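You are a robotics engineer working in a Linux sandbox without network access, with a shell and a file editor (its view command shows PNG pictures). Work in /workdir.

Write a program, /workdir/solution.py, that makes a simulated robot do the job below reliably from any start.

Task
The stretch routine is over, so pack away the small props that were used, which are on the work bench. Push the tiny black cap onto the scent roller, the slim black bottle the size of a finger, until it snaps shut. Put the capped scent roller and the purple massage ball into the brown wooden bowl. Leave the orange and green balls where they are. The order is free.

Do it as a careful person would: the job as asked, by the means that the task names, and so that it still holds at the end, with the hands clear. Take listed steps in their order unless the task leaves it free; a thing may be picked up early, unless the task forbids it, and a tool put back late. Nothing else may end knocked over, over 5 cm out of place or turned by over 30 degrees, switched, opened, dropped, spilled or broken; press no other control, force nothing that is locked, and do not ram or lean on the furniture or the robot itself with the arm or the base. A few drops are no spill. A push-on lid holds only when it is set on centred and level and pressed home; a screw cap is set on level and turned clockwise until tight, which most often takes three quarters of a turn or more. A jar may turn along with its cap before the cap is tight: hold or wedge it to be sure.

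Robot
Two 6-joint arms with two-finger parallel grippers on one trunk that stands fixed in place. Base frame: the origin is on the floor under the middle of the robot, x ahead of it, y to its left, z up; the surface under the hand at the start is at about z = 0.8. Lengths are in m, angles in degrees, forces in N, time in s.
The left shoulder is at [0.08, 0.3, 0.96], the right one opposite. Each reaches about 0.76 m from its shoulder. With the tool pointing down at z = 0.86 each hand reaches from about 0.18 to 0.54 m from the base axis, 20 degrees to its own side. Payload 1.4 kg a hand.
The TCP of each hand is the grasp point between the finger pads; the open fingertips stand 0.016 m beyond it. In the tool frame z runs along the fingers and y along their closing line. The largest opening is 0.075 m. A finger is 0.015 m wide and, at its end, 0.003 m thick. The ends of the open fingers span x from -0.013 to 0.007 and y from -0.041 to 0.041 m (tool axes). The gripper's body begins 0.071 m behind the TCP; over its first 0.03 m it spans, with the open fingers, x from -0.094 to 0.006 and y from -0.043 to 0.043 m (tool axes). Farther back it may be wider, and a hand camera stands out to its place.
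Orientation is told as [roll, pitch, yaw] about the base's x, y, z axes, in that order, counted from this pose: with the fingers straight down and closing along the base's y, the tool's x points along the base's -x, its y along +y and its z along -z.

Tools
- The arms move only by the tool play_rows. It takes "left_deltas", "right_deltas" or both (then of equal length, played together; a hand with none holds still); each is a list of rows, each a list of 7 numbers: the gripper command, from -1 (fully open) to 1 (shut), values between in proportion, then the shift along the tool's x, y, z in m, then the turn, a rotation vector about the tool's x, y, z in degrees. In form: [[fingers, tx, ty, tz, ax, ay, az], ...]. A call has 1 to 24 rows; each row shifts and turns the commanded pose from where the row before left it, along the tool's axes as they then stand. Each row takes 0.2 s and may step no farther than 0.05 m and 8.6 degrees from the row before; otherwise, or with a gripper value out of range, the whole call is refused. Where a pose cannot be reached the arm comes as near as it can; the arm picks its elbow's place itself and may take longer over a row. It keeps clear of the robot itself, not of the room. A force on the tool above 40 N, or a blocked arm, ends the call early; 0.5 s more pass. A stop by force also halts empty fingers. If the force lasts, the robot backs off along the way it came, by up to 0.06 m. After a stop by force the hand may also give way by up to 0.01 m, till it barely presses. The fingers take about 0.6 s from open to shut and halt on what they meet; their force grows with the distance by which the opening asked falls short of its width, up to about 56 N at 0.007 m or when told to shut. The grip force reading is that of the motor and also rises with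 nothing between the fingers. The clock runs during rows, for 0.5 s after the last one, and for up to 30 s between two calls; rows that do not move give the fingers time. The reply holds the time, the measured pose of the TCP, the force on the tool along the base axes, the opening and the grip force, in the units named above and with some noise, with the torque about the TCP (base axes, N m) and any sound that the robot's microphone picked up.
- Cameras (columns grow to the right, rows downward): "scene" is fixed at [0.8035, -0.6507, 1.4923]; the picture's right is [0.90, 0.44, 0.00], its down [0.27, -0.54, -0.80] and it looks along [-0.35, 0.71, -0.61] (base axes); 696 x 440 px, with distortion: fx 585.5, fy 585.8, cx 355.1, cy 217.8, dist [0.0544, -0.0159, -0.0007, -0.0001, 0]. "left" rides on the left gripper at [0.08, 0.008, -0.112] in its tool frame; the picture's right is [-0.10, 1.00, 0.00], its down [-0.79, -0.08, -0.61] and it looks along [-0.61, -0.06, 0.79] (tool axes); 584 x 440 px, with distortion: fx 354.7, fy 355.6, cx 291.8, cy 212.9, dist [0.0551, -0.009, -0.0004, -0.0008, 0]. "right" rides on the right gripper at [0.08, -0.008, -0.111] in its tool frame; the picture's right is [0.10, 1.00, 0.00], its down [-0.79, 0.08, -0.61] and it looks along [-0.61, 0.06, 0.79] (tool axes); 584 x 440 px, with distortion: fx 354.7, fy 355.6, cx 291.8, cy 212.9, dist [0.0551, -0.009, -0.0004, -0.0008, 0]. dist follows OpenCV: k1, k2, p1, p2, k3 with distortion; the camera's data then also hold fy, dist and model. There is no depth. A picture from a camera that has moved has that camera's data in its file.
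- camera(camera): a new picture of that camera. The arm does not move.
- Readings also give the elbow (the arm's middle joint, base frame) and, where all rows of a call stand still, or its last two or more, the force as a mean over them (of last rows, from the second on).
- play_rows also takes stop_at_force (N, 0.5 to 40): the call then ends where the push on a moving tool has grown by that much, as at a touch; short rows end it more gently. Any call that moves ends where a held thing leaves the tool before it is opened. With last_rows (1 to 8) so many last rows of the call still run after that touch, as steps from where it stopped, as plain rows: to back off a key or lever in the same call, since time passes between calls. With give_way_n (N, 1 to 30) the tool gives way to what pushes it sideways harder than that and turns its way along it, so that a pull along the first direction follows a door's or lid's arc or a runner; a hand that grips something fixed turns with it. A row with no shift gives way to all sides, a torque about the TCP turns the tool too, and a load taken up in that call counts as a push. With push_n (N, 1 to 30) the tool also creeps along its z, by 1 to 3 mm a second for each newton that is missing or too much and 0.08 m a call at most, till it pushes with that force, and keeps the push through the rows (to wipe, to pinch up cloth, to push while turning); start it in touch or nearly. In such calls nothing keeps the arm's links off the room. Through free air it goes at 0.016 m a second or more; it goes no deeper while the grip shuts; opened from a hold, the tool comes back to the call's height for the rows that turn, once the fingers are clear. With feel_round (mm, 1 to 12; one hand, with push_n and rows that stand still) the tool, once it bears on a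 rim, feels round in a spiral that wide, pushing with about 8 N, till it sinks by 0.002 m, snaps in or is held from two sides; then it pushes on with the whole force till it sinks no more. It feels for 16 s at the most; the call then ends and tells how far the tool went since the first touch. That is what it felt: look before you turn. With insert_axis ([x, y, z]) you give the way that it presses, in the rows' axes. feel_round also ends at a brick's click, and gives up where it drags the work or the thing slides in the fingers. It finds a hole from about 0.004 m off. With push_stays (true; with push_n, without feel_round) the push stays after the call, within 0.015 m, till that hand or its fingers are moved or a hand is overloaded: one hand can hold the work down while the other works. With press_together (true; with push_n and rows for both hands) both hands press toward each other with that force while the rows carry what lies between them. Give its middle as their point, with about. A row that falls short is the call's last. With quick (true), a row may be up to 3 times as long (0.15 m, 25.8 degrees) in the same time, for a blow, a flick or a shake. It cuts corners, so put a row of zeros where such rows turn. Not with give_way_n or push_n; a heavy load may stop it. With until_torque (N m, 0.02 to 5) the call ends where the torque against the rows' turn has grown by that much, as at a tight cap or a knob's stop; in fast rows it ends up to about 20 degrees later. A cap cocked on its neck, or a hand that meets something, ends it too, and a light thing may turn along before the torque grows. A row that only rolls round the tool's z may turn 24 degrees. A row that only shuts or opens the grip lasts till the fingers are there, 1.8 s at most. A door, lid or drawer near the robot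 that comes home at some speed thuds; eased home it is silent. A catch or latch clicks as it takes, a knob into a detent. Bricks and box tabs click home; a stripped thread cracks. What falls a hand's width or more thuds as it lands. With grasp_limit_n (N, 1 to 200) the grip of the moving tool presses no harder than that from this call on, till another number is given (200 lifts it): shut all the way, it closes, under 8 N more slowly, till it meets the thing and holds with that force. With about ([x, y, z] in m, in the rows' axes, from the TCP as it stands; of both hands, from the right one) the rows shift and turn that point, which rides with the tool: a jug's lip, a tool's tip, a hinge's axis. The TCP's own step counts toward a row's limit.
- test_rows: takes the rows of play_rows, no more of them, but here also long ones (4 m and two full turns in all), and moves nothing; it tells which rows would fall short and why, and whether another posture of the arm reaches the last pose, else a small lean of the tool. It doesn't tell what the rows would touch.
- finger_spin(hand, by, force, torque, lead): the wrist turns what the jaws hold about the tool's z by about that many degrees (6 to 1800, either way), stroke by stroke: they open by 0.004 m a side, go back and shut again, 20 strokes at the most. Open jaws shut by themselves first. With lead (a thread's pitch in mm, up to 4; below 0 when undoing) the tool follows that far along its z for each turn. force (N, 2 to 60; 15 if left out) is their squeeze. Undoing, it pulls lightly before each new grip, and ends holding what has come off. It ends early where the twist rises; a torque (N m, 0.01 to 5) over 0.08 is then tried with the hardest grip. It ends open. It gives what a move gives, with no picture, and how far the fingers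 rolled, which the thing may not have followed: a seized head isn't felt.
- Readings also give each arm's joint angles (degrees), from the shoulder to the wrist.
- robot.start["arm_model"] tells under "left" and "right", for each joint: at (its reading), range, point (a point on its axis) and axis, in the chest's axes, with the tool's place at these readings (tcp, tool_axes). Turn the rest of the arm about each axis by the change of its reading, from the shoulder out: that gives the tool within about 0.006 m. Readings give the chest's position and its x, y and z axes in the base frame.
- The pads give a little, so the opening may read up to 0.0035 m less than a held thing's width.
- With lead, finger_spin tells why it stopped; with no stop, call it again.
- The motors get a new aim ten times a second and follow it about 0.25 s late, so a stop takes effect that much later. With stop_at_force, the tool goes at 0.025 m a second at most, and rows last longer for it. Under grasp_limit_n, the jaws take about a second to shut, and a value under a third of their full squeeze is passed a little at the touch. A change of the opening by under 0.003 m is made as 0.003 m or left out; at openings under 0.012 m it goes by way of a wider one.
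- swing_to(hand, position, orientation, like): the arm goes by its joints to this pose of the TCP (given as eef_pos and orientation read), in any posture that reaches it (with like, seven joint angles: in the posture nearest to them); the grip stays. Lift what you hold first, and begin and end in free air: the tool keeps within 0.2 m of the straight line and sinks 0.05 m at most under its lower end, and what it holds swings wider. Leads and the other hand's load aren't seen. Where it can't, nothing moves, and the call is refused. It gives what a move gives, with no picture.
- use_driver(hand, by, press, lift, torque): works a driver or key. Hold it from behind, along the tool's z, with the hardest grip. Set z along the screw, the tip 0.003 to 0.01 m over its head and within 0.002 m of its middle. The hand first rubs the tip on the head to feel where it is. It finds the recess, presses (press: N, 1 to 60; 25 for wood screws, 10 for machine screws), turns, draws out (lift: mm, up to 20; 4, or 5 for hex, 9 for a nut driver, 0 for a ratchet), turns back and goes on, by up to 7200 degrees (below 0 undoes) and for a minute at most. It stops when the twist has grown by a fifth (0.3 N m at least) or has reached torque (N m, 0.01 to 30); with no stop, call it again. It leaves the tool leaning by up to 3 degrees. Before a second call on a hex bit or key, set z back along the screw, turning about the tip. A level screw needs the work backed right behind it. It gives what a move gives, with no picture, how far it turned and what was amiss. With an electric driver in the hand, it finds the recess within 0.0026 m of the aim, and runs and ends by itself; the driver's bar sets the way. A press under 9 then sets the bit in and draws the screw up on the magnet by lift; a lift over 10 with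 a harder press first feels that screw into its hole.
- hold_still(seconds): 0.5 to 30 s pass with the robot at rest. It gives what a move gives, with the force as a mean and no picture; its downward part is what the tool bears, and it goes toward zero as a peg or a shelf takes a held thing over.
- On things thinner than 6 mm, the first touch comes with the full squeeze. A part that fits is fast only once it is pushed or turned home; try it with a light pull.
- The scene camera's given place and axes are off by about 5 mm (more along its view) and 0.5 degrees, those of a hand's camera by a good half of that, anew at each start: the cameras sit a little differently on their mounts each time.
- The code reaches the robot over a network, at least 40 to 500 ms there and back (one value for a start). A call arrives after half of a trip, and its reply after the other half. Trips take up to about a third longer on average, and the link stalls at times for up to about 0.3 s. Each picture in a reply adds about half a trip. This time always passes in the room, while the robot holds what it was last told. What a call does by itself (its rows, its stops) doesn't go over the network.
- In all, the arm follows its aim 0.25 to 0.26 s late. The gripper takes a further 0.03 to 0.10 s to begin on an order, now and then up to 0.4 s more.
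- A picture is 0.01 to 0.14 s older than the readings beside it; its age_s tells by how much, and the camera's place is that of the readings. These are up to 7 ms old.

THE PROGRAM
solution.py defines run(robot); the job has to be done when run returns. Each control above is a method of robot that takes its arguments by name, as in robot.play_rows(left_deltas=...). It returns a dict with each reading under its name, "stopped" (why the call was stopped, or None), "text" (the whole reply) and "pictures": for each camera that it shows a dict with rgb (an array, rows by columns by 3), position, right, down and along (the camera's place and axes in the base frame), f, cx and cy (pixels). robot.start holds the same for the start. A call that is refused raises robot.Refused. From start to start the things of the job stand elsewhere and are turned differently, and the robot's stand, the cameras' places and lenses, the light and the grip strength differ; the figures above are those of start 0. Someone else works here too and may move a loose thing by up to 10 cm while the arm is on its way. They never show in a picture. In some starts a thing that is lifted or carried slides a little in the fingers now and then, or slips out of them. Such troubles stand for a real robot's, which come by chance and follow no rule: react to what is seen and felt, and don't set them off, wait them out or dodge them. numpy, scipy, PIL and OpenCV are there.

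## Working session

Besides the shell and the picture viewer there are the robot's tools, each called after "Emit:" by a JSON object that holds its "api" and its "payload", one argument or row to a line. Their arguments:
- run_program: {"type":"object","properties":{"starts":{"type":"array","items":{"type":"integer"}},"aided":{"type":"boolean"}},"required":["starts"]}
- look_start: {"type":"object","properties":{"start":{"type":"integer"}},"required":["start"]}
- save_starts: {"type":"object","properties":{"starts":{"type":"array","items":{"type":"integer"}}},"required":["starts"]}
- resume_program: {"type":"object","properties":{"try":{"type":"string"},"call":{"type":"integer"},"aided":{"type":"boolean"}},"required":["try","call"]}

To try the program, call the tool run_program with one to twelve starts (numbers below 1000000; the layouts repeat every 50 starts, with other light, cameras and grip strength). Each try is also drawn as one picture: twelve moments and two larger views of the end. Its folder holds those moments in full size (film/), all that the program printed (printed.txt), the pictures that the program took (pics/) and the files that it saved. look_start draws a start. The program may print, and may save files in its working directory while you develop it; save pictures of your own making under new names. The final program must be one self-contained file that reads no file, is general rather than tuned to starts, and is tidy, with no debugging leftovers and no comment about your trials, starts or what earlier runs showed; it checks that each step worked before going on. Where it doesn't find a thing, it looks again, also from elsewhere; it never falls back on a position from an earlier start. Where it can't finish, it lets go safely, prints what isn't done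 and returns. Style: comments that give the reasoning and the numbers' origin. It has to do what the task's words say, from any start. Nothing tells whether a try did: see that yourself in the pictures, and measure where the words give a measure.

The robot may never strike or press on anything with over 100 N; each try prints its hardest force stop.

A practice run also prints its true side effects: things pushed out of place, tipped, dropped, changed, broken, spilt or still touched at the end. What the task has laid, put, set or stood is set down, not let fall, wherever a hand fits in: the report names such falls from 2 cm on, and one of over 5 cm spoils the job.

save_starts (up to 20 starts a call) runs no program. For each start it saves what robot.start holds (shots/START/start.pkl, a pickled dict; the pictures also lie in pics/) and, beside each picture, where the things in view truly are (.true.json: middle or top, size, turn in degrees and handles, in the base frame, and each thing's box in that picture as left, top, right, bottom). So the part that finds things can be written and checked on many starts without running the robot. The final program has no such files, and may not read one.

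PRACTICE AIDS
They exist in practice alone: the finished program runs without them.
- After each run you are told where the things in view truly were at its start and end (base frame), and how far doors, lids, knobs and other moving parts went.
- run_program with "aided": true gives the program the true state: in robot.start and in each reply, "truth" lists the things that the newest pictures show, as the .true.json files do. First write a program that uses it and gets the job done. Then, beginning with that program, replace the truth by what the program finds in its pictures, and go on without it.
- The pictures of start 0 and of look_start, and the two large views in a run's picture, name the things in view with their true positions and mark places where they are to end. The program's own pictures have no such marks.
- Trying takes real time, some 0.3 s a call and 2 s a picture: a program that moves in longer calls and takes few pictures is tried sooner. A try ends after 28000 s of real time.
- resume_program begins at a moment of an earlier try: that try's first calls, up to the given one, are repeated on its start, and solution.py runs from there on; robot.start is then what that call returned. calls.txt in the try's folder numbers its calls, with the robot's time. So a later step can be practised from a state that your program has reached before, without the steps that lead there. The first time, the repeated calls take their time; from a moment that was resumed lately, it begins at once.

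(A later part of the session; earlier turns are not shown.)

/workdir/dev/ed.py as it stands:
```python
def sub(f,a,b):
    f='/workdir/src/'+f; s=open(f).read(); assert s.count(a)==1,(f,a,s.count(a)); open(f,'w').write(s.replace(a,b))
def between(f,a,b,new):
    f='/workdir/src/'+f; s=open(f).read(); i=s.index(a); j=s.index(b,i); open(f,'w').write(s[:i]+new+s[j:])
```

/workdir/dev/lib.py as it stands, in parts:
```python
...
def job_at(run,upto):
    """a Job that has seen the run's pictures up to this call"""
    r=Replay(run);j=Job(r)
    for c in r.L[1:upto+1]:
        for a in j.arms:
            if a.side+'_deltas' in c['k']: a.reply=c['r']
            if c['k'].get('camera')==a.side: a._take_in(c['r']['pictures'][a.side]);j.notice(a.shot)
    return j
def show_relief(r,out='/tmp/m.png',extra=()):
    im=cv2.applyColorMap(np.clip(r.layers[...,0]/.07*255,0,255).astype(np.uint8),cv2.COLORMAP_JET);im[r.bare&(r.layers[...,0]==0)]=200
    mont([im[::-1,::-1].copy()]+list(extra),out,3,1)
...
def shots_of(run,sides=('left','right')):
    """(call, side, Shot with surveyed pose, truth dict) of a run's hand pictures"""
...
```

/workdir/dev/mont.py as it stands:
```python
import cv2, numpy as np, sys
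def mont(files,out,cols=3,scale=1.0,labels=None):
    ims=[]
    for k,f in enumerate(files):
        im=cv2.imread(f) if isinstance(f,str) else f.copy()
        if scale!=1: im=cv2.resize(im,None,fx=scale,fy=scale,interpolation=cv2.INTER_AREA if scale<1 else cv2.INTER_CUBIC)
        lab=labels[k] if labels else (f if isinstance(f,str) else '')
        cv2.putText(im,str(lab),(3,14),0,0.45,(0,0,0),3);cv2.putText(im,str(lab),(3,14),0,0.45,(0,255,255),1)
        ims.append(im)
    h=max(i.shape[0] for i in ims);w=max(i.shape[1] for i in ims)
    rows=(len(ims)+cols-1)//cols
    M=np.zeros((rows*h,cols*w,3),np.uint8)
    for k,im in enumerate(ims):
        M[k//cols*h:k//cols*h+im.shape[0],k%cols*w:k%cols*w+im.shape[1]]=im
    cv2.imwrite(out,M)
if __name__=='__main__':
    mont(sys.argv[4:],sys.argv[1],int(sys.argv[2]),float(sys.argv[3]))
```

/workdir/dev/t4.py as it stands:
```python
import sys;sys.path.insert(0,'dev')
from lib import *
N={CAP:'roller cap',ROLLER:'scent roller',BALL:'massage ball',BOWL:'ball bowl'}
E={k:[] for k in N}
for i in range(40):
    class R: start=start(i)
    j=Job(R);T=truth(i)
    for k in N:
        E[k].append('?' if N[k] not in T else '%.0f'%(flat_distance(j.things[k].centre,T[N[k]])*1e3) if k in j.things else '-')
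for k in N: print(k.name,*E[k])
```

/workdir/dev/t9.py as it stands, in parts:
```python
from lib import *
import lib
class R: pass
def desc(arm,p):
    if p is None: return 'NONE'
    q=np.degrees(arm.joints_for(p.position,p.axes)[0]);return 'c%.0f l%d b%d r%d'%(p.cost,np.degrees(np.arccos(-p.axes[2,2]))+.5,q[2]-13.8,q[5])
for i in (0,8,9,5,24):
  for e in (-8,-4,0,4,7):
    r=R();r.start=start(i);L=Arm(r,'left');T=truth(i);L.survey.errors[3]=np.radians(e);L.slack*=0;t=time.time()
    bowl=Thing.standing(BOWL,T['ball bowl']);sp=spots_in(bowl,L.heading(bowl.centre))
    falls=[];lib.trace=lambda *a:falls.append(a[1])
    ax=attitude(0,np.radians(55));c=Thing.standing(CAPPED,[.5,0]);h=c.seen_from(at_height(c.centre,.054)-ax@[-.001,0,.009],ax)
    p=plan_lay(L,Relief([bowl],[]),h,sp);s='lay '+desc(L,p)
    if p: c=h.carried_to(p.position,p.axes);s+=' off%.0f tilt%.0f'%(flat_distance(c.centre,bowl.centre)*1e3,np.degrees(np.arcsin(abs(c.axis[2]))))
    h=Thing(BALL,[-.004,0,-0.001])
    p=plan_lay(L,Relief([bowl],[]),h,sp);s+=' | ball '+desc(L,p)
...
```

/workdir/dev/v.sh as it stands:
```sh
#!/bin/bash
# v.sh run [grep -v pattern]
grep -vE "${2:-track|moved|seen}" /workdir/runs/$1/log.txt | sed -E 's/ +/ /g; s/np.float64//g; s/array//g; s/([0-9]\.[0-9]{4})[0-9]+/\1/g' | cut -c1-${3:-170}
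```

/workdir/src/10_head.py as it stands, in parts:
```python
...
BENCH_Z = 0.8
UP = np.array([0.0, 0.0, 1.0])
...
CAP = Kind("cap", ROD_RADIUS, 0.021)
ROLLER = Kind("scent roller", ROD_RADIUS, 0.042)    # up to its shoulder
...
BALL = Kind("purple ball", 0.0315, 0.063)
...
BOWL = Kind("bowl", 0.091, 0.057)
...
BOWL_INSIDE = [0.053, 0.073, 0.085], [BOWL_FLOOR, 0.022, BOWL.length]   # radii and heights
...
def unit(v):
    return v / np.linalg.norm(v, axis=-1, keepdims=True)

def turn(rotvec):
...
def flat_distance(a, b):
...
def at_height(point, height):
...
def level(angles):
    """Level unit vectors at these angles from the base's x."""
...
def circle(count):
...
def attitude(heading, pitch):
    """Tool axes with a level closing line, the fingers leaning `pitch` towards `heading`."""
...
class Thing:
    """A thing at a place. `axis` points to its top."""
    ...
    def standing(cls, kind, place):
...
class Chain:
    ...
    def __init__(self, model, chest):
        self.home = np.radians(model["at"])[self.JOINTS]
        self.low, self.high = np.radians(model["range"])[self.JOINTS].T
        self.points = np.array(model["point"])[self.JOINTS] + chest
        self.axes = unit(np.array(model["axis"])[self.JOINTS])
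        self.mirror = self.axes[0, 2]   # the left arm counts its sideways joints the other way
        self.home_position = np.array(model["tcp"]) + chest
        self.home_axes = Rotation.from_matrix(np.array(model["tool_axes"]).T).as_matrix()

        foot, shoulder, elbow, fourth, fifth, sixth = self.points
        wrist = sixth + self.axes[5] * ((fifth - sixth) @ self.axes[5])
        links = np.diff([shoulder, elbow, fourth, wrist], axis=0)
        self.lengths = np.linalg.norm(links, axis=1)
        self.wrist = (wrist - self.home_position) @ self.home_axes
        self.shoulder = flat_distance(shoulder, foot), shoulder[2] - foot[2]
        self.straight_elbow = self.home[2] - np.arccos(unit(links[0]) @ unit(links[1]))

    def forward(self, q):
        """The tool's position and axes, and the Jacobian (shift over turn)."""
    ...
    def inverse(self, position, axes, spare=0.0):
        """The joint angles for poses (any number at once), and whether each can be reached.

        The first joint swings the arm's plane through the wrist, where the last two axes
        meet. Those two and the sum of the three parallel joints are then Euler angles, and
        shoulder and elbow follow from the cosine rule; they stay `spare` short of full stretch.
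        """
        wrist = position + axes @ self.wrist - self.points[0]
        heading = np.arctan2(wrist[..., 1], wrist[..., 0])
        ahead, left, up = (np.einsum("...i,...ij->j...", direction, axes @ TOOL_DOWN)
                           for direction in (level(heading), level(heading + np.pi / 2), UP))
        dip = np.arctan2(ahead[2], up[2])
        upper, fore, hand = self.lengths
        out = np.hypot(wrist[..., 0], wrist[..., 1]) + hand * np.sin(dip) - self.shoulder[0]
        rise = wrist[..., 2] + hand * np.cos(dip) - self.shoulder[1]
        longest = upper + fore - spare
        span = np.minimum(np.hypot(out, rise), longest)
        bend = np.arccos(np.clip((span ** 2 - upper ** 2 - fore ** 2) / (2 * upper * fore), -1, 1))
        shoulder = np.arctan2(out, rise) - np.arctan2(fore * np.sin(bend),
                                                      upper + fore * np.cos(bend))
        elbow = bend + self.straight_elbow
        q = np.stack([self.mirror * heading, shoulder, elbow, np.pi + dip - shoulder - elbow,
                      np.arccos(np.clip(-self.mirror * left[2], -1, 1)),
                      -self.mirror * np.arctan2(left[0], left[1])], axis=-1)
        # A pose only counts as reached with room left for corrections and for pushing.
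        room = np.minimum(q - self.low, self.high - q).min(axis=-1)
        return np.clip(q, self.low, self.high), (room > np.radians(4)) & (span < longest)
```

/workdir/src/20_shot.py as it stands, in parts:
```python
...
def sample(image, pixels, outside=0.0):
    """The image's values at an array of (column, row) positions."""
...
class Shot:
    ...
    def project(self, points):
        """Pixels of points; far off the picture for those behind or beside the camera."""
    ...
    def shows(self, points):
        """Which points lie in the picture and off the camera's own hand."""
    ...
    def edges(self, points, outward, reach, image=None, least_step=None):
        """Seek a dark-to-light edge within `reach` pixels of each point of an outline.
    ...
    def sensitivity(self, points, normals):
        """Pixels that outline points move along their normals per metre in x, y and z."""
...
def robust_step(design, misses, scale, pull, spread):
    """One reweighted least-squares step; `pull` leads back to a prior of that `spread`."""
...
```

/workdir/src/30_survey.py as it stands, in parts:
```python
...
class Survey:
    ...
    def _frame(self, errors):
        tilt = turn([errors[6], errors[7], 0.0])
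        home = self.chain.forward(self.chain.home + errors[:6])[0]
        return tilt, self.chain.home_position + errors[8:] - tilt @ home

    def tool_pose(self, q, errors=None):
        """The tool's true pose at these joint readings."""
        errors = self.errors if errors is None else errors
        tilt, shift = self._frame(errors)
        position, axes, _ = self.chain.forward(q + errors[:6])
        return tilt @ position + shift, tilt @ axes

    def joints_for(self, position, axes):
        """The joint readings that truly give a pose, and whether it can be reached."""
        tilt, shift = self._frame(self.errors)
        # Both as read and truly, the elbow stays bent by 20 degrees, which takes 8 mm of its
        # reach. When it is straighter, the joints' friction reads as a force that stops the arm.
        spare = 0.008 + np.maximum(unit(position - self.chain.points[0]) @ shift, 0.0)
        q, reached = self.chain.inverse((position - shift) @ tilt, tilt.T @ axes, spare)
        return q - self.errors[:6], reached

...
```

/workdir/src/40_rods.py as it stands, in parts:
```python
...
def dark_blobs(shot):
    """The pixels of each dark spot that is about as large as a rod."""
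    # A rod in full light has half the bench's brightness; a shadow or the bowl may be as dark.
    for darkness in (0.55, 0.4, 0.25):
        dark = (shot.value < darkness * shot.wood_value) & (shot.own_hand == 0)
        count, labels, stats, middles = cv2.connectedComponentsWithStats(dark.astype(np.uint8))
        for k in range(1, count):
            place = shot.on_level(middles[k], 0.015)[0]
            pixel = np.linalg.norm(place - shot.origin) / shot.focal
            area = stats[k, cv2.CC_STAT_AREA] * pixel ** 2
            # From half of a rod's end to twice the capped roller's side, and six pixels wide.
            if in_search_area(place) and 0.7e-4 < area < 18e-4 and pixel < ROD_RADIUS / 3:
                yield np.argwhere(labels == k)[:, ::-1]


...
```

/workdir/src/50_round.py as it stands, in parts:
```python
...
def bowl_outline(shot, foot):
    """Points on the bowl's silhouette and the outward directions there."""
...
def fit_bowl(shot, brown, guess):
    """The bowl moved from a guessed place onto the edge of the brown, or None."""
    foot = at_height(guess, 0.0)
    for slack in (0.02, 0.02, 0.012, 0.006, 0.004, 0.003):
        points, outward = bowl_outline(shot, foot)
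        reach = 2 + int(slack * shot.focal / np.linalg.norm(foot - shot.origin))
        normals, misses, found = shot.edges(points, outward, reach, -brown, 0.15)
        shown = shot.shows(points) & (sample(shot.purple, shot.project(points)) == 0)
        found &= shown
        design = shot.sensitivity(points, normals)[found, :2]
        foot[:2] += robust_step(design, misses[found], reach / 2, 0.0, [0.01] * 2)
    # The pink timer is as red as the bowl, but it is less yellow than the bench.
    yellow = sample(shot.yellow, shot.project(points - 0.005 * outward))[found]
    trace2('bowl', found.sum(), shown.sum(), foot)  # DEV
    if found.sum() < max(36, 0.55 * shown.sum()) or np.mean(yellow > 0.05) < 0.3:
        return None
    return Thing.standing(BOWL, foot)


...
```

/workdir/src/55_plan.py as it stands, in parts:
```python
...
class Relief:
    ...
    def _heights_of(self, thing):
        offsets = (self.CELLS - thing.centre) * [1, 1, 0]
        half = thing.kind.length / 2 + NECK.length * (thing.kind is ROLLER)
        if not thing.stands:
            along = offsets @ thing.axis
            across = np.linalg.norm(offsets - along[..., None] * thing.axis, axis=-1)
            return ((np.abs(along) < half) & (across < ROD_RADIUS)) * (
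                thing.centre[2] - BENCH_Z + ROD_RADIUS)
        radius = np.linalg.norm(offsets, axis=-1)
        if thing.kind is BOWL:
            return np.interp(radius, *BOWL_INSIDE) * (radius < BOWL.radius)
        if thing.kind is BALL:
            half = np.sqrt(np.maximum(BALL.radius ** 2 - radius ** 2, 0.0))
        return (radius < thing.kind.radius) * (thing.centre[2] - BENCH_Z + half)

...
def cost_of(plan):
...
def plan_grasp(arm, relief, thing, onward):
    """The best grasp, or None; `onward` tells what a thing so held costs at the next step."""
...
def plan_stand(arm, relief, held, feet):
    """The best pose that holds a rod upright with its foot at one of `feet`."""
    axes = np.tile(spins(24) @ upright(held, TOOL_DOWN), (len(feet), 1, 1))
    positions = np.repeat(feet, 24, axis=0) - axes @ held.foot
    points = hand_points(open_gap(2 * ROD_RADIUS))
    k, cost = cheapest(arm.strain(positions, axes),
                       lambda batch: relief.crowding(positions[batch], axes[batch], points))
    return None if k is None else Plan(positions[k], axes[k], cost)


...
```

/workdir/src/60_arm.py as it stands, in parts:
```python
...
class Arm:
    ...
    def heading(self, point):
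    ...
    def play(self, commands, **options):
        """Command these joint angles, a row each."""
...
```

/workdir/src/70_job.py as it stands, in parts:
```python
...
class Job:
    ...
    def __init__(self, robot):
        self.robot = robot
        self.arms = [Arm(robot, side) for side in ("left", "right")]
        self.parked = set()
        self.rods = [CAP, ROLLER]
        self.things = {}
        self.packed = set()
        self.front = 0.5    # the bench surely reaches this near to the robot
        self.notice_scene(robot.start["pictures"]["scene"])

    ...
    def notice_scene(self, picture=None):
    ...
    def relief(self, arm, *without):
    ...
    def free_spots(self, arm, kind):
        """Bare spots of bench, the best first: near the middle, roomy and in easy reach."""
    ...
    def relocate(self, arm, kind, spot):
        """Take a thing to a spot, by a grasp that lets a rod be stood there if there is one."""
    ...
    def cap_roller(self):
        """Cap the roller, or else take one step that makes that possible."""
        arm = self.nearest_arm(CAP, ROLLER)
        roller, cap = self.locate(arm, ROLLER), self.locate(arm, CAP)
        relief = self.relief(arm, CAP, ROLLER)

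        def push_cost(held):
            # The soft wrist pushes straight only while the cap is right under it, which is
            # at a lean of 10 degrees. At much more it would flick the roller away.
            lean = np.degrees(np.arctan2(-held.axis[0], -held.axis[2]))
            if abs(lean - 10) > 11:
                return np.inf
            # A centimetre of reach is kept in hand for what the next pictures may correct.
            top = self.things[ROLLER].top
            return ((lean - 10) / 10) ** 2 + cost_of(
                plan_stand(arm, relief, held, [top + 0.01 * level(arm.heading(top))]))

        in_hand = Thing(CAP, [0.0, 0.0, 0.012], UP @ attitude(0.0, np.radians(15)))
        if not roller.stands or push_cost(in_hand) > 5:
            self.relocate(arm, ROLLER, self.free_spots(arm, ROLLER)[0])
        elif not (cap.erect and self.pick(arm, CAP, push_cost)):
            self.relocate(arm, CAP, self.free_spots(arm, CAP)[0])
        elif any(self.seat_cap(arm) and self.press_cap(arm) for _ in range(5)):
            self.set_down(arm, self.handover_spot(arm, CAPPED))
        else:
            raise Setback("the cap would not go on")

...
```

Emit:
{"api": "run_program", "payload": {
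  "starts": [5,24,32,39],
  "aided": true
}}

```text
start 5: the program ran to its end; ended at 165 s after 89 calls; force stops 0; side effects: massage ball was let fall 3 cm into its place; picture: runs/022_start5/film.png
truly, at the start (base frame, m): scent roller middle [0.743, -0.074, 0.824], turned 49.0 degrees; massage ball middle [0.489, -0.067, 0.831], turned -92.0 degrees; ball bowl middle [0.754, 0.123, 0.828], turned -90.0 degrees; roller cap middle [0.5, -0.17, 0.81], turned 0.0 degrees; add key middle [0.631, -0.355, 0.859], slid to -0.0 (shut 0.0, open 0.002); hold timer middle [0.625, -0.395, 0.829], turned -90.0 degrees; start key middle [0.631, -0.395, 0.859], slid to -0.0 (shut 0.0, open 0.002); clear key middle [0.631, -0.435, 0.859], slid to -0.0 (shut 0.0, open 0.002); strap ring middle [0.597, -0.495, 0.802], turned 0.0 degrees; sponge middle [0.725, -0.375, 0.816]; yoga block middle [0.715, 0.435, 0.838], turned -9.0 degrees; mat spray trigger middle [0.81, -0.369, 0.98], turned to -0.0 degrees (shut 0.0, open 20.0)
truly, at the end (base frame, m): scent roller middle [0.743, -0.074, 0.824], turned 49.0 degrees; massage ball middle [0.724, 0.122, 0.837], turned -63.0 degrees; ball bowl middle [0.754, 0.123, 0.828], turned -90.0 degrees; strap ring middle [0.597, -0.495, 0.802], turned 0.0 degrees; clear key middle [0.631, -0.435, 0.859], slid to -0.0 (shut 0.0, open 0.002); start key middle [0.631, -0.395, 0.859], slid to -0.0 (shut 0.0, open 0.002); hold timer middle [0.625, -0.395, 0.829], turned -90.0 degrees; add key middle [0.631, -0.355, 0.859], slid to -0.0 (shut 0.0, open 0.002); roller cap middle [0.5, -0.17, 0.81], turned 0.0 degrees; yoga block middle [0.715, 0.435, 0.838], turned -9.0 degrees; sponge middle [0.725, -0.375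, 0.816]
truly, parts that move: add key slides from 0 (shut) to 2 (open) mm: -0 at the start, -0 to -0 on the way, -0 at the end; start key slides from 0 (shut) to 2 (open) mm: -0 at the start, -0 to -0 on the way, -0 at the end; clear key slides from 0 (shut) to 2 (open) mm: -0 at the start, -0 to -0 on the way, -0 at the end; mat spray trigger turns from 0 (shut) to 20 (open) degrees: -0 at the start, -0 to -0 on the way, -0 at the end
Setback: the scent roller is out of reach.
Setback: the scent roller is out of reach.
Setback: the scent roller is out of reach.
Setback: the scent roller is out of reach.
Setback: the scent roller is out of reach.
Setback: the scent roller is out of reach.
Not done: the scent roller is neither capped nor in the bowl.

start 24: the program ran to its end; ended at 380 s after 204 calls; force stops 0; side effects: none; picture: runs/022_start24/film.png
truly, at the start (base frame, m): scent roller middle [0.618, -0.211, 0.824], turned -8.0 degrees; massage ball middle [0.532, -0.012, 0.831], turned 174.0 degrees; ball bowl middle [0.792, 0.096, 0.828], turned -2.0 degrees; roller cap middle [0.5, -0.22, 0.81], turned 0.0 degrees; add key middle [0.631, -0.405, 0.859], slid to -0.0 (shut 0.0, open 0.002); hold timer middle [0.625, -0.445, 0.829], turned -90.0 degrees; start key middle [0.631, -0.445, 0.859], slid to -0.0 (shut 0.0, open 0.002); clear key middle [0.631, -0.485, 0.859], slid to -0.0 (shut 0.0, open 0.002); strap ring middle [0.597, -0.545, 0.802], turned 0.0 degrees; yoga block middle [0.715, 0.385, 0.838], turned -9.0 degrees; sponge middle [0.725, -0.425, 0.816]; mat spray trigger middle [0.81, -0.419, 0.98], turned to -0.0 degrees (shut 0.0, open 20.0)
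truly, at the end (base frame, m): scent roller middle [0.809, 0.13, 0.813], turned -128.0 degrees; massage ball middle [0.748, 0.101, 0.837], turned -165.0 degrees; ball bowl middle [0.792, 0.096, 0.828], turned -2.0 degrees; start key middle [0.631, -0.445, 0.859], slid to -0.0 (shut 0.0, open 0.002); add key middle [0.631, -0.405, 0.859], slid to -0.0 (shut 0.0, open 0.002); hold timer middle [0.625, -0.445, 0.829], turned -90.0 degrees; clear key middle [0.631, -0.485, 0.859], slid to -0.0 (shut 0.0, open 0.002); strap ring middle [0.597, -0.545, 0.802], turned 0.0 degrees; yoga block middle [0.715, 0.385, 0.838], turned -9.0 degrees; sponge middle [0.725, -0.425, 0.816]
truly, parts that move: add key slides from 0 (shut) to 2 (open) mm: -0 at the start, -0 to -0 on the way, -0 at the end; start key slides from 0 (shut) to 2 (open) mm: -0 at the start, -0 to -0 on the way, -0 at the end; clear key slides from 0 (shut) to 2 (open) mm: -0 at the start, -0 to -0 on the way, -0 at the end; mat spray trigger turns from 0 (shut) to 20 (open) degrees: -0 at the start, -0 to -0 on the way, -0 at the end; middle bench drawer slides from 0 (shut) to 360 (open) mm: 0 at the start, 0 to 0 on the way, 0 at the end

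start 32: the program ran to its end; ended at 359 s after 165 calls; force stops 0; side effects: none; picture: runs/022_start32/film.png
truly, at the start (base frame, m): scent roller middle [0.653, -0.244, 0.824], turned -98.0 degrees; massage ball middle [0.428, -0.16, 0.831], turned -114.0 degrees; ball bowl middle [0.571, 0.107, 0.828], turned 18.0 degrees; roller cap middle [0.45, -0.22, 0.81], turned 0.0 degrees; add key middle [0.581, -0.405, 0.859], slid to -0.0 (shut 0.0, open 0.002); start key middle [0.581, -0.445, 0.859], slid to -0.0 (shut 0.0, open 0.002); hold timer middle [0.575, -0.445, 0.829], turned -90.0 degrees; clear key middle [0.581, -0.485, 0.859], slid to -0.0 (shut 0.0, open 0.002); yoga block middle [0.665, 0.385, 0.838], turned -9.0 degrees; strap ring middle [0.547, -0.545, 0.802], turned 0.0 degrees; sponge middle [0.675, -0.425, 0.816]; middle bench drawer middle [0.5, -0.05, 0.668], slid to 0.0 (shut 0.0, open 0.36); mat spray trigger middle [0.76, -0.419, 0.98], turned to -0.0 degrees (shut 0.0, open 20.0); mat spray middle [0.79, -0.415, 0.912], turned 8.0 degrees
truly, at the end (base frame, m): scent roller middle [0.581, 0.12, 0.813], turned 123.0 degrees; massage ball middle [0.55, 0.135, 0.837], turned -112.0 degrees; ball bowl middle [0.571, 0.107, 0.828], turned 18.0 degrees; start key middle [0.581, -0.445, 0.859], slid to -0.0 (shut 0.0, open 0.002); add key middle [0.581, -0.405, 0.859], slid to -0.0 (shut 0.0, open 0.002); clear key middle [0.581, -0.485, 0.859], slid to -0.0 (shut 0.0, open 0.002); hold timer middle [0.575, -0.445, 0.829], turned -90.0 degrees; strap ring middle [0.547, -0.545, 0.802], turned 0.0 degrees; yoga block middle [0.665, 0.385, 0.838], turned -9.0 degrees; sponge middle [0.675, -0.425, 0.816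]; roller cap middle [0.556, 0.104, 0.813], turned -57.0 degrees
truly, parts that move: add key slides from 0 (shut) to 2 (open) mm: -0 at the start, -0 to -0 on the way, -0 at the end; start key slides from 0 (shut) to 2 (open) mm: -0 at the start, -0 to -0 on the way, -0 at the end; clear key slides from 0 (shut) to 2 (open) mm: -0 at the start, -0 to -0 on the way, -0 at the end; middle bench drawer slides from 0 (shut) to 360 (open) mm: 0 at the start, 0 to 0 on the way, 0 at the end; mat spray trigger turns from 0 (shut) to 20 (open) degrees: -0 at the start, -0 to -0 on the way, -0 at the end; left bench drawer slides from 0 (shut) to 360 (open) mm: 0 at the start, 0 to 0 on the way, 0 at the end

start 39: the program ran to its end; ended at 1833 s after 795 calls; force stops 0; side effects: none; picture: runs/022_start39/film.png
truly, at the start (base frame, m): scent roller middle [0.695, -0.221, 0.824], turned 100.0 degrees; massage ball middle [0.677, -0.045, 0.831], turned 79.0 degrees; ball bowl middle [0.649, 0.131, 0.828], turned -13.0 degrees; roller cap middle [0.5, -0.22, 0.81], turned 0.0 degrees; hold timer middle [0.625, -0.445, 0.829], turned -90.0 degrees; strap ring middle [0.597, -0.545, 0.802], turned 0.0 degrees; yoga block middle [0.715, 0.385, 0.838], turned -9.0 degrees
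truly, at the end (base frame, m): scent roller middle [0.689, 0.138, 0.813], turned 163.0 degrees; massage ball middle [0.677, -0.045, 0.831], turned 79.0 degrees; ball bowl middle [0.649, 0.131, 0.828], turned -13.0 degrees; hold timer middle [0.625, -0.445, 0.829], turned -90.0 degrees; clear key middle [0.631, -0.485, 0.859], slid to -0.0 (shut 0.0, open 0.002); strap ring middle [0.597, -0.545, 0.802], turned 0.0 degrees; yoga block middle [0.715, 0.385, 0.838], turned -9.0 degrees
truly, parts that move: add key slides from 0 (shut) to 2 (open) mm: -0 at the start, -0 to -0 on the way, -0 at the end; mat spray trigger turns from 0 (shut) to 20 (open) degrees: -0 at the start, -0 to -0 on the way, -0 at the end; start key slides from 0 (shut) to 2 (open) mm: -0 at the start, -0 to -0 on the way, -0 at the end; clear key slides from 0 (shut) to 2 (open) mm: -0 at the start, -0 to -0 on the way, -0 at the end
Setback: the purple ball was not where it had seemed to be.
Not done: the purple ball is not in the bowl.
```

```bash
cd /workdir && sed -i 's/and six pixels wide/and five pixels wide/; s/pixel < ROD_RADIUS \/ 3:/pixel < 0.4 * ROD_RADIUS:/' src/40_rods.py; (cd dev; python3 t4.py | head -2); X="track|moved|press|off|HELD|locate"; dev/v.sh 022_start5 "$X" 150 | head -8; echo; dev/v.sh 022_start39 "$X|seen" 150 | sed -n '8,40p'; echo; dev/v.sh 022_start24 "$X|seen" 150 | tail -22
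```

```text
cap 7 - 450 14 12 9 9 2 5 10 3 3 11 - 8 6 7 5 6 6 - 7 4 11 6 6 4 1 11 11 6 - - 7 19 6 8 14 7 5
scent roller 6 8 12 14 14 7 9 1 3 9 4 3 13 9 8 6 7 4 8 6 17 5 4 10 6 5 5 3 11 11 7 3 5 6 18 7 6 13 7 5
[0 0s] seen bowl[761. 129.] e[7. 6.]; purple[492. -61.] e[3. 6.]; scent[750. -72.] e[7. 2.]; cap[ 508. -166.] e[8. 4.];
[0 0s] ROUND ['cap', 'purple ball']
[6 12s] seen bowl[747. 112.] e[ -7. -11.]; purple[488. -69.] e[-1. -2.]; scent[742. -79.] e[-1. -5.];
[8 15s] seen purple[488. -66.] e[-1. 1.]; cap[ 499. -171.] e[-1. -1.];
[11 21s] seen bowl[746. 118.] e[-8. -5.]; purple[486. -69.] e[-3. -2.]; scent[740. -75.] e[-3. -1.];
[11 21s] approach right scent roller None
[11 21s] SETBACK the scent roller is out of reach
[11 21s] ROUND ['cap', 'purple ball']

[45 90s] held [ 2.79 -0.05 20.39] [-0.34 0. -0.94]
[55 110s] ROUND ['cap', 'purple ball']
[61 121s] approach right scent roller (([ 504.99, -111.38, 841.12]), (0.6721))
[69 139s] closed 0.0128
[70 139s] held [ 4.12 0.34 21.47] [-0.35 0. -0.94]
[80 160s] ROUND ['cap', 'purple ball']
[86 172s] approach right scent roller (([ 505.62, -110.2 , 841.12]), (0.6727))
[94 189s] closed 0.013
[95 189s] held [ 2.9 -0.04 21.34] [-0.34 0. -0.94]
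[105 211s] ROUND ['cap', 'purple ball']
[111 222s] approach right scent roller (([ 505.29, -109.8 , 841.12]), (0.6729))
[119 240s] closed 0.0128
[120 240s] held [ 3.33 0.2 20.28] [-0.34 0. -0.94]
[130 261s] ROUND ['cap', 'purple ball']
[136 272s] approach right scent roller (([ 506.57, -108.55, 841.12]), (0.6736))
[144 290s] closed 0.013
[145 290s] held [ 2.82 0.37 20.07] [-0.34 0. -0.94]
[155 311s] ROUND ['cap', 'purple ball']
[161 322s] approach right scent roller (([ 506.18, -109.26, 841.12]), (0.6732))
[169 341s] closed 0.013
[170 341s] held [ 2.15 -0.08 19.9 ] [-0.35 0. -0.94]
[180 362s] ROUND ['cap', 'purple ball']
[186 373s] approach right scent roller (([ 504.82, -109.48, 841.12]), (0.6732))
[194 392s] closed 0.013
[195 392s] held [ 4. -0.06 21.9 ] [-0.35 0. -0.94]
[205 413s] ROUND ['cap', 'purple ball']
[211 424s] approach right scent roller (([ 506.81, -108.73, 841.12]), (0.6729))
[219 442s] closed 0.0131
[220 442s] held [ 0.34 -0.11 19.76] [-0.34 -0. -0.94]
[230 464s] ROUND ['cap', 'purple ball']
[236 475s] approach right scent roller (([ 506.68, -109.76, 841.12]), (0.6731))
[244 494s] closed 0.013
[245 494s] held [ 3.87 -0.05 21.69] [-0.35 0.01 -0.94]

[95 169s] held [ 2.99 0.05 21.26] [-0.34 0. -0.94]
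[105 188s] ROUND ['cap', 'purple ball']
[109 193s] approach right cap (([ 496.87, -221.54, 822.12]), (2.1652))
[117 210s] closed 0.0126
[118 210s] held [ 0.76 0.01 12.84] [-0.34 0. -0.94]
[119 210s] approach right scent roller (([ 506.04, -131.48, 864.81]), (0.3385))
[136 239s] REPLY None ['heard: snap']
[140 244s] lifted 0.9733 0.6666 ('er cap', [0.508, -0.131, 0.864], 0, [0.853, 0.874]) ('roller', [0.507, -0.131, 0.835], 0, [0.811, 0.859])
[140 244s] handover [25.69 25.58 25.02 24.81 inf 27.52 26.74 inf inf 26.9 inf 27.13 inf inf inf 30.88 inf inf inf inf inf inf inf inf inf inf inf inf 
[150 266s] ROUND ['capped scent roller', 'purple ball']
[156 281s] approach left capped scent roller (([ 505.54, -126.9 , 859.66]), (24.7778))
[163 296s] closed 0.013
[164 296s] held [15.42 -0.17 25.21] [-0.71 0. -0.7 ]
[170 308s] lay fall 0.0253 21.9327
[170 308s] approach left bowl (([730.03, 115.84, 862.57]), (21.9327))
[178 326s] ROUND ['purple ball']
[182 332s] approach left purple ball (([532.22, -11.27, 827.81]), (1.0411))
[190 349s] closed 0.0571
[191 349s] held [-3.17 -0.16 -1.04] [-0.58 0. -0.82]
[192 349s] lay fall 0.0216 21.9023
[192 349s] approach left bowl (([746.77, 107.32, 854.13]), (21.9023))
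[203 374s] ROUND []
```

```bash
cd /workdir && dev/v.sh 022_start5 "track|press|off" 150 | tail -32;  dev/v.sh 022_start24 "track|press|off" 150 | tail -22
```

```text
[75 141s] moved [0.5 0.6 1.7] q [18. 48. 46. 68. 90. 1.] F -2.2
[76 141s] seen bowl[745. 119.] e[-9. -4.]; scent[740. -73.] e[-3. 1.];
[76 141s] approach right scent roller None
[76 141s] SETBACK the scent roller is out of reach
[76 141s] ROUND ['cap']
[76 141s] locate right scent roller
[77 144s] moved [-0.2 -0.6 0.3] q [18. 47. 46. 68. 90. 1.] F -0.2
[78 144s] seen bowl[744. 119.] e[-10. -4.]; scent[740. -73.] e[-3. 1.];
[78 144s] locate right cap
[79 147s] moved [ 0.1 0.5 -1.7] q [17. 33. 71. 76. 90. 1.] F 0.6
[80 147s] seen cap[ 499. -170.] e[-1. -0.];
[80 147s] relocate scent roller [ 0.49 -0.09 0.8 ]
[80 147s] locate right scent roller
[81 150s] moved [-0.4 0.7 0.8] q [18. 48. 46. 69. 90. 1.] F -1.7
[82 150s] seen bowl[745. 120.] e[-9. -3.]; scent[740. -73.] e[-3. 1.];
[82 150s] approach right scent roller None
[82 150s] SETBACK the scent roller is out of reach
[82 150s] ROUND ['cap']
[82 150s] locate right scent roller
[83 153s] moved [ 0.8 -0.1 -0.3] q [18. 48. 45. 69. 90. 1.] F 0.2
[84 153s] seen bowl[745. 119.] e[-9. -4.]; scent[740. -73.] e[-3. 1.];
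[84 153s] locate right cap
[85 156s] moved [-0.1 -0.1 -1.2] q [17. 33. 71. 76. 90. 1.] F 0.5
[86 156s] seen cap[ 499. -170.] e[-1. 0.];
[86 156s] relocate scent roller [ 0.49 -0.09 0.8 ]
[86 156s] locate right scent roller
[87 160s] moved [1.3 1.4 1.9] q [18. 48. 45. 69. 90. 1.] F -2.4
[88 160s] seen bowl[745. 119.] e[-9. -4.]; scent[740. -73.] e[-3. 1.];
[88 160s] approach right scent roller None
[88 160s] SETBACK the scent roller is out of reach
[88 160s] ROUND []
[89 165s] moved [-1.2 0.8 0.2] q [-28. 11. 99. 70. 91. 2.] F 0.9
[191 349s] held [-3.17 -0.16 -1.04] [-0.58 0. -0.82]
[191 349s] HELD true-est [-4. 2.4 -0.5] tilt 0 0 z [0.8, 0.863] gap 0.0571 tied True
[192 349s] HELD true-est [-4. 2.4 -0.4] tilt 0 0 z [0.8, 0.863] gap 0.0571 tied True
[192 349s] seen bowl[788. 96.] e[-4. -0.];
[192 349s] lay fall 0.0216 21.9023
[192 349s] approach left bowl (([746.77, 107.32, 854.13]), (21.9023))
[193 353s] moved [ 0.6 0.4 -2.9] q [34. 49. 69. 26. 92. 2.] F -3.8
[194 357s] moved [ 1.4 -0.5 6.3] q [16. 61. 47. 5. 90. -2.] F -0.7
[195 359s] moved [-11.3 2.2 -7.3] q [16. 61. 49. 5. 90. -2.] F -1.31
[196 359s] HELD true-est [-4.7 -1.2 -4.5] tilt 29 29 z [0.868, 0.964] gap 0.0571 tied False
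[196 359s] seen bowl[794. 98.] e[2. 2.];
[197 364s] moved [-3.7 0.7 7.6] q [16. 69. 47. -3. 90. -2.] F 0.6
[198 364s] HELD true-est [-4.9 -1.9 -5. ] tilt 30 30 z [0.812, 0.908] gap 0.0571 tied False
[198 364s] seen bowl[793. 99.] e[1. 3.];
[198 364s] HELD true-est [-4.9 -1.9 -5. ] tilt 30 30 z [0.812, 0.908] gap 0.0571 tied False
[200 369s] moved [-10.6 1.9 -7.9] q [16. 61. 48. 2. 90. -2.] F -0.6
[201 371s] moved [-10.9 3.2 -5.4] q [16. 60. 47. 4. 90. -2.] F -1.76
[201 371s] locate left bowl
[202 374s] moved [-2.6 -0.4 -2.4] q [16. 47. 49. 63. 90. -2.] F -2.8
[203 374s] seen bowl[787. 98.] e[-5. 2.]; purple[759. 98.] e[11. -3.];
[203 374s] ROUND []
[204 380s] moved [-1.6 -0.7 -0.1] q [-28. 11. 100. 69. 90. -1.] F -0.6
```

```bash
cd /workdir; dev/v.sh 022_start5 "track|press|off" 150 | grep -B3 -A16 "lay fall" | head -36
```

```text
[55 99s] moved [-29.1 10.7 -14.9] q [19. 54. 39. 78. 90. -5.] F -1.2
[56 99s] HELD true-est [-9.2 6.3 -2.1] tilt 22 21 z [0.882, 0.974] gap 0.0572 tied True
[56 99s] seen bowl[763. 121.] e[ 9. -2.];
[56 99s] lay fall 0.0273 26.5381
[56 99s] approach left bowl (([711.69, 133.54, 855.99]), (26.5381))
[57 104s] moved [ 1.5 -1.5 5.5] q [14. 66. 37. 19. 90. -4.] F -0.8
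[58 104s] HELD true-est [-19.8 5.9 -9.8] tilt 25 26 z [0.883, 0.977] gap 0.0572 tied False
[58 104s] seen bowl[792. 99.] e[ 38. -24.];
[58 104s] lay fall 0.0429 59.0022
[58 104s] approach left bowl (([742.68, 112.64, 871.28]), (59.0022))
[59 106s] moved [ 0.8 -0.1 7.4] q [15. 69. 37. 6. 90. -4.] F 0.4
[60 108s] moved [-7.2 2.9 0.5] q [15. 69. 38. 6. 90. -4.] F 0.0
[61 108s] HELD true-est [-19. 9. -10.] tilt 34 35 z [0.888, 0.99] gap 0.0572 tied False
[61 108s] seen
[62 113s] moved [ 1.3 -0.1 6.8] q [15. 76. 38. -1. 90. -4.] F 0.68
[63 113s] HELD true-est [-22.2 10.1 -7.2] tilt 34 35 z [0.827, 0.929] gap 0.0572 tied False
[63 113s] seen
[63 113s] HELD true-est [-22.2 10.1 -7.2] tilt 34 35 z [0.827, 0.929] gap 0.0572 tied False
[65 118s] moved [-6.9 2.7 -0.9] q [15. 68. 37. 5. 90. -4.] F -1.6
[65 118s] locate left bowl
[66 121s] moved [1.8 0.2 1.8] q [15. 54. 38. 74. 90. -4.] F 0.5
[67 123s] moved [-24.3 5.7 -11.5] q [15. 55. 37. 75. 90. -5.] F -1.1
[68 123s] seen bowl[758. 117.] e[ 4. -6.]; purple[749. 110.] e[ 25. -12.];
[68 123s] ROUND ['cap']
[68 123s] locate right scent roller
```

```bash
cd /workdir/dev && cat > t28.py <<'EOF'
from lib import *
def fit3(shot,guess,zs):
    brown = np.where(shot.brown, np.clip((shot.red - 0.08) / 0.05, -1, 1), -1)
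    foot = at_height(guess, 0.0)
    for slack in (0.02, 0.02, 0.012, 0.006, 0.004, 0.003):
        points, outward = bowl_outline(shot, foot)
        reach = 2 + int(slack * shot.focal / np.linalg.norm(foot - shot.origin))
        normals, misses, found = shot.edges(points, outward, reach, -brown, 0.15)
        shown = shot.shows(points) & (sample(shot.purple, shot.project(points)) == 0)
        found &= shown
        design = shot.sensitivity(points, normals)[found]
        foot += robust_step(design, misses[found], reach / 2, (BENCH_Z-foot[2])*UP, [0.01,.01,zs])
    return foot,found.sum(),shown.sum(),points,found
ims=[];labs=[]
for run in sys.argv[1:]:
    for k,side,s,T in shots_of(run,('left',)):
        b=T['ball bowl']
        if s.origin[2]<0.97 and flat_distance(s.tool[0],b)<0.07:
            o=[];im=s.rgb[...,::-1].copy()
            for zs,col in ((1e-6,(0,0,255)),(0.001,(0,255,0))):
                f,n,m,pts,found=fit3(s,b,zs);o+=[((f-at_height(b,0))*1e3).round(),n,m]
                for p,g in zip(s.project(pts),found): cv2.circle(im,tuple(p.astype(int)),3 if g else 1,col,-1)
            print(run,k,'camz %.0f'%((s.origin[2]-.8)*1e3),*o);ims.append(im);labs.append(run+':'+str(k))
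mont(ims[:12],'/tmp/m.png',4,.6,labs)
EOF
python3 t28.py 022_start5 022_start24 016_start18 022_start32 022_start39
```

```text
022_start5 58 camz 105 [ 47. -25.   0.] 74 96 [13. -4.  5.] 90 91
022_start5 61 camz 93 [0. 0. 0.] 0 0 [0. 0. 0.] 0 0
022_start5 63 camz 28 [15. -9.  0.] 36 36 [15. -9.  0.] 36 36
022_start24 172 camz 108 [-2.  2. -0.] 87 90 [ 2. -2. -1.] 89 91
022_start24 174 camz 41 [-2.  1. -0.] 95 104 [-0. -0. -1.] 103 103
022_start24 196 camz 94 [2. 2. 0.] 99 99 [2. 2. 2.] 99 99
022_start24 198 camz 35 [1. 3. 0.] 94 95 [1. 3. 1.] 94 95
016_start18 93 camz 156 [3. 2. 0.] 77 85 [ 1. -1.  3.] 75 83
016_start18 95 camz 89 [ 1. -0.  0.] 59 64 [-1.  4.  3.] 63 65
016_start18 117 camz 95 [29.  9.  0.] 76 102 [8. 1. 4.] 87 88
016_start18 119 camz 106 [26. -3.  0.] 79 86 [8. 2. 3.] 77 77
016_start18 121 camz 107 [26. -6.  0.] 74 81 [8. 1. 3.] 74 74
016_start18 123 camz 37 [-5. 17.  0.] 9 12 [ 10. -11.   4.] 9 25
022_start32 132 camz 121 [ 2. -0.  0.] 105 105 [ 3. -0.  2.] 106 106
022_start32 134 camz 52 [1. 1. 0.] 73 75 [1. 1. 0.] 71 74
022_start32 158 camz 164 [ 1.  2. -0.] 74 74 [ 1.  2. -1.] 73 74
022_start32 160 camz 102 [-0.  1. -0.] 81 90 [ 1.  1. -1.] 85 87
022_start39 757 camz 139 [-1. -2. -0.] 63 63 [-1. -2. -1.] 63 63
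```

View /tmp/m.png

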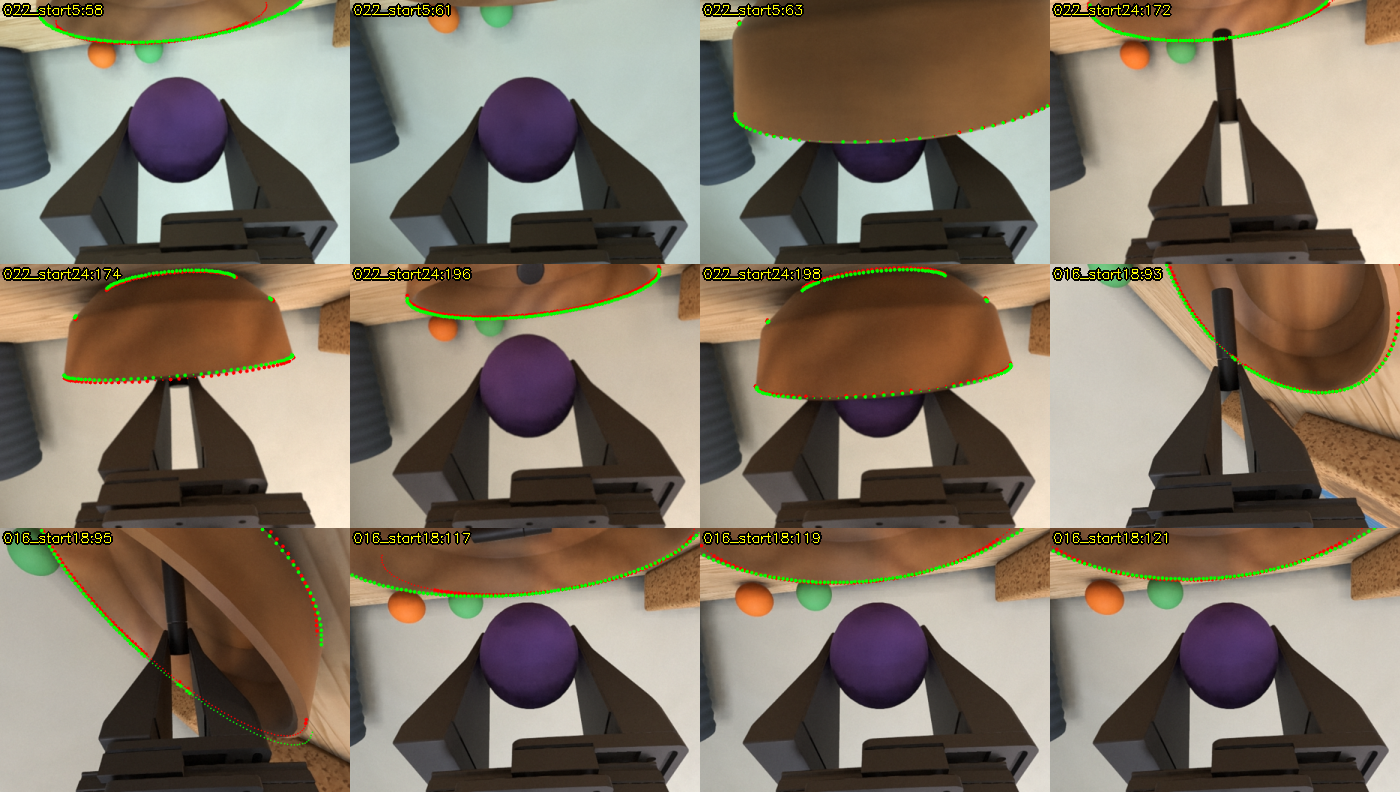

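```bash
cd /workdir/dev && python3 - <<'EOF'
from ed import *
sub('50_round.py','''        design = shot.sensitivity(points, normals)[found, :2]
        foot[:2] += robust_step(design, misses[found], reach / 2, 0.0, [0.01] * 2)
''','''        # Seen from low down, a millimetre's error in the camera's height would pass for a
        # centimetre of distance, so the height gets a little play.
        foot += robust_step(shot.sensitivity(points, normals)[found], misses[found], reach / 2,
                            at_height(foot, 0.0) - foot, [0.01, 0.01, 0.0005])
''')
sub('50_round.py','''        return None
    return Thing.standing(BOWL, foot)''','''        return None
    return Thing(BOWL, foot + UP * BOWL.length / 2)''')
sub('55_plan.py','''            return np.interp(radius, *BOWL_INSIDE) * (radius < BOWL.radius)
        if thing.kind is BALL:''','''            half = np.interp(radius, *BOWL_INSIDE) - half
        if thing.kind is BALL:''')
sub('30_survey.py','''        # Both as read and truly, the elbow stays bent by 20 degrees, which takes 8 mm of its
        # reach. When it is straighter, the joints' friction reads as a force that stops the arm.
        spare = 0.008 + np.maximum(unit(position - self.chain.points[0]) @ shift, 0.0)
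''','''        # Both as read and truly, the elbow stays bent by 14 degrees, which takes 4 mm of its
        # reach. Straighter, it reads forces that are not there, and large errors grow larger.
        stretch = unit(position - self.chain.points[0]) @ shift
        spare = 0.004 + np.maximum(stretch, -0.15 * stretch)
''')
between('70_job.py','        def push_cost(held):','        elif not (cap.erect','''        def push_cost(held, place=roller.centre):
            # The soft wrist pushes straight only while the cap is right under it, which is
            # at a lean of 10 degrees. At much more it would flick the roller away.
            lean = np.degrees(np.arctan2(-held.axis[0], -held.axis[2]))
            if abs(lean - 10) > 11:
                return np.inf
            # A centimetre of reach is kept in hand for what the next pictures may correct.
            top = at_height(place + 0.01 * level(arm.heading(place)), ROLLER.length)
            return ((lean - 10) / 10) ** 2 + cost_of(plan_stand(arm, relief, held, [top]))

        in_hand = Thing(CAP, [0.0, 0.0, 0.012], UP @ attitude(0.0, np.radians(15)))
        if not roller.stands or push_cost(in_hand) > self.push_limit:
            spots = self.free_spots(arm, ROLLER)[:60]
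            costs = np.array([push_cost(in_hand, spot) for spot in spots])
            best = np.argmin(costs + 0.05 * np.arange(len(spots)))
            # Where no spot is handy, the best one has to do.
            self.push_limit = max(self.push_limit, 1.5 * costs[best])
            self.relocate(arm, ROLLER, spots[best])
''')
sub('70_job.py','''        self.notice_scene(robot.start''','''        self.push_limit = 4.0   # the most awkward push that is made without moving the roller
        self.notice_scene(robot.start''')
EOF
python3 t4.py | tail -1; cat t15.py; python3 t15.py 022_start5 022_start24 016_start18 022_start32 | cut -c1-600
cat > t29.py <<'EOF'
from lib import *
for run,k in (('022_start5',11),('022_start39',61),('022_start24',30)):
    j=job_at(run,k);a=j.arms[1];print(run,'shift',a.survey._frame(a.survey.errors)[1]*1e3,np.degrees(a.survey.errors[:8]),'front',j.front)
    print(plan_grasp(a,j.relief(a,ROLLER),j.things[ROLLER],lambda h:0))
    sp=j.free_spots(a,ROLLER);print(len(sp),(sp[:12,:2]*100).round().tolist(),flat_distance(sp[:60],a.base).min())
EOF
python3 t29.py
```

```text
bowl 8 11 20 10 2 10 14 5 3 9 3 4 8 9 11 7 13 10 17 3 16 7 4 5 4 4 3 6 8 9 6 3 5 8 21 11 5 12 4 9
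import sys;sys.path.insert(0,'dev')
from lib import *
ims=[];lab=[]
for run in sys.argv[1:]:
    o=[]
    for k,side,s,T in shots_of(run):
        t=T["ball bowl"];b=find_bowl(s,Thing.standing(BOWL,t+np.random.default_rng(k).normal(0,.006,3)))
        rim=at_height(t,BOWL.length)+BOWL.radius*level(circle(72));vis=s.shows(rim).mean()
        e=b and flat_distance(b.centre,t)*1e3
        if b: o.append('%.0f'%e)
        elif vis>.4: o.append('-')
        if (b and e>7) or (not b and vis>.4):
            im=s.rgb[...,::-1].copy()
            for p in s.project(rim): cv2.circle(im,tuple(int(v) for v in p),2,(0,255,0),-1)
            if b:
                for p in s.project(rim+(b.centre-t)*[1,1,0]): cv2.circle(im,tuple(int(v) for v in p),2,(255,0,0),-1)
            ims.append(im);lab.append(f'{run[4:]} {k} {e and round(e)}')
    print(run,*o)
n=1+len(ims)//17
if ims: mont(ims[::n][:16],'/tmp/m.png',4,.5,lab[::n])
022_start5 12 7 10 12 8 8 - 1 - 5 15 19 4 7 7 8 8 9 7
022_start24 7 8 7 5 3 8 4 8 4 2 0 3 4 5 1 2 3 3 4
016_start18 5 5 5 5 36 2 4 4 6 1 3 6 6 7 8 10 12 - 6
022_start32 6 5 5 4 6 5 5 7 10 2 6 4 2 3 1 3 4 4 2 1 4
022_start5 shift [15.26 -1.97 -0.56] [ 0.    1.3  -0.06 -0.6  -0.36 -0.73 -0.09 -1.06] front 0.5
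None
470 [[51.0, -27.0], [51.0, -29.0], [51.0, -25.0], [51.0, -31.0], [51.0, -23.0], [53.0, -27.0], [51.0, -33.0], [53.0, -25.0], [53.0, -29.0], [51.0, -35.0], [53.0, -23.0], [53.0, -31.0]] 0.4501088868262882
022_start39 shift [10.11  3.    2.03] [ 0.    1.16  0.3  -2.3   1.24 -0.45 -0.06 -1.07] front 0.5
Grasp(position=array([ 0.5 , -0.11,  0.84]), axes=array([[-0.91, -0.26,  0.33],
       [-0.24,  0.97,  0.09],
       [-0.34,  0.  , -0.94]]), cost=np.float64(0.33609183900379536), width=0.0136)
521 [[51.0, -11.0], [51.0, -13.0], [51.0, -15.0], [51.0, -9.0], [51.0, -33.0], [51.0, -31.0], [51.0, -29.0], [51.0, -7.0], [51.0, -27.0], [53.0, -13.0], [53.0, -31.0], [53.0, -11.0]] 0.4500111220847772
022_start24 shift [18.9  -2.01 -3.51] [ 0.01  1.09 -0.24 -0.04  0.13 -0.9  -0.2  -1.22] front 0.5
Grasp(position=array([ 0.61, -0.21,  0.84]), axes=array([[-0.79, -0.26,  0.55],
       [-0.21,  0.97,  0.15],
       [-0.57,  0.  , -0.82]]), cost=np.float64(1.0248885201069782), width=0.0136)
426 [[51.0, -13.0], [51.0, -15.0], [51.0, -11.0], [51.0, -17.0], [51.0, -33.0], [51.0, -31.0], [51.0, -35.0], [51.0, -29.0], [53.0, -13.0], [53.0, -31.0], [51.0, -37.0], [53.0, -15.0]] 0.4502088626404419
```

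```bash
cd /workdir/dev && python3 - <<'EOF'
from ed import *
sub('30_survey.py','''        tilt = turn([errors[6], errors[7], 0.0])
        home = self.chain.forward(self.chain.home + errors[:6])[0]
        return tilt, self.chain.home_position + errors[8:] - tilt @ home
''','''        """The tilt of the arm about its foot, and the shift that keeps its tool at home."""
        chain, tilt = self.chain, turn([errors[6], errors[7], 0.0])
        home = chain.foot + tilt @ (chain.forward(chain.home + errors[:6])[0] - chain.foot)
        return tilt, chain.home_position + errors[8:] - home
''')
sub('30_survey.py','return tilt @ position + shift, tilt @ axes','return self.chain.foot + shift + tilt @ (position - self.chain.foot), tilt @ axes')
sub('30_survey.py','''        stretch = unit(position - self.chain.points[0]) @ shift
''','''        foot = self.chain.foot
        stretch = unit(position - foot) @ shift
''')
sub('30_survey.py','inverse((position - shift) @ tilt,','inverse(foot + (position - foot - shift) @ tilt,')
sub('10_head.py','''        foot, shoulder, elbow, fourth''','''        self.foot, shoulder, elbow, fourth''')
sub('10_head.py','flat_distance(shoulder, foot), shoulder[2] - foot[2]','flat_distance(shoulder, self.foot), shoulder[2] - self.foot[2]')
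sub('10_head.py','self.wrist - self.points[0]','self.wrist - self.foot')
sub('60_arm.py','self.chain.points[0]','self.chain.foot')
EOF
python3 t29.py | grep -E "shift|cost|None"; python3 t9.py | tail -10;  python3 t15.py 016_start18
```

```text
022_start5 shift [-1.75 -0.46  0.88] [ 0.    1.3  -0.06 -0.6  -0.36 -0.73 -0.09 -1.06] front 0.5
       [-0.87,  0.  , -0.5 ]]), cost=np.float64(6.629345274778023), width=0.0136)
022_start39 shift [-7.13  3.94  3.3 ] [ 0.    1.16  0.3  -2.3   1.24 -0.45 -0.06 -1.07] front 0.5
       [-0.26,  0.  , -0.97]]), cost=np.float64(0.19234087433978694), width=0.0136)
022_start24 shift [-0.77  1.14 -1.41] [ 0.01  1.09 -0.24 -0.04  0.13 -0.9  -0.2  -1.22] front 0.5
       [-0.5 ,  0.  , -0.87]]), cost=np.float64(0.7639820079336563), width=0.0136)
016_start18 5 5 5 5 36 2 4 4 6 1 3 6 6 7 8 10 12 - 6Traceback (most recent call last):
  File "/workdir/dev/t9.py", line 10, in <module>
    bowl=Thing.standing(BOWL,T['ball bowl']);sp=spots_in(bowl,L.heading(bowl.centre))
                                                ^^^^^^^^
NameError: name 'spots_in' is not defined. Did you mean: 'shots_of'?
```

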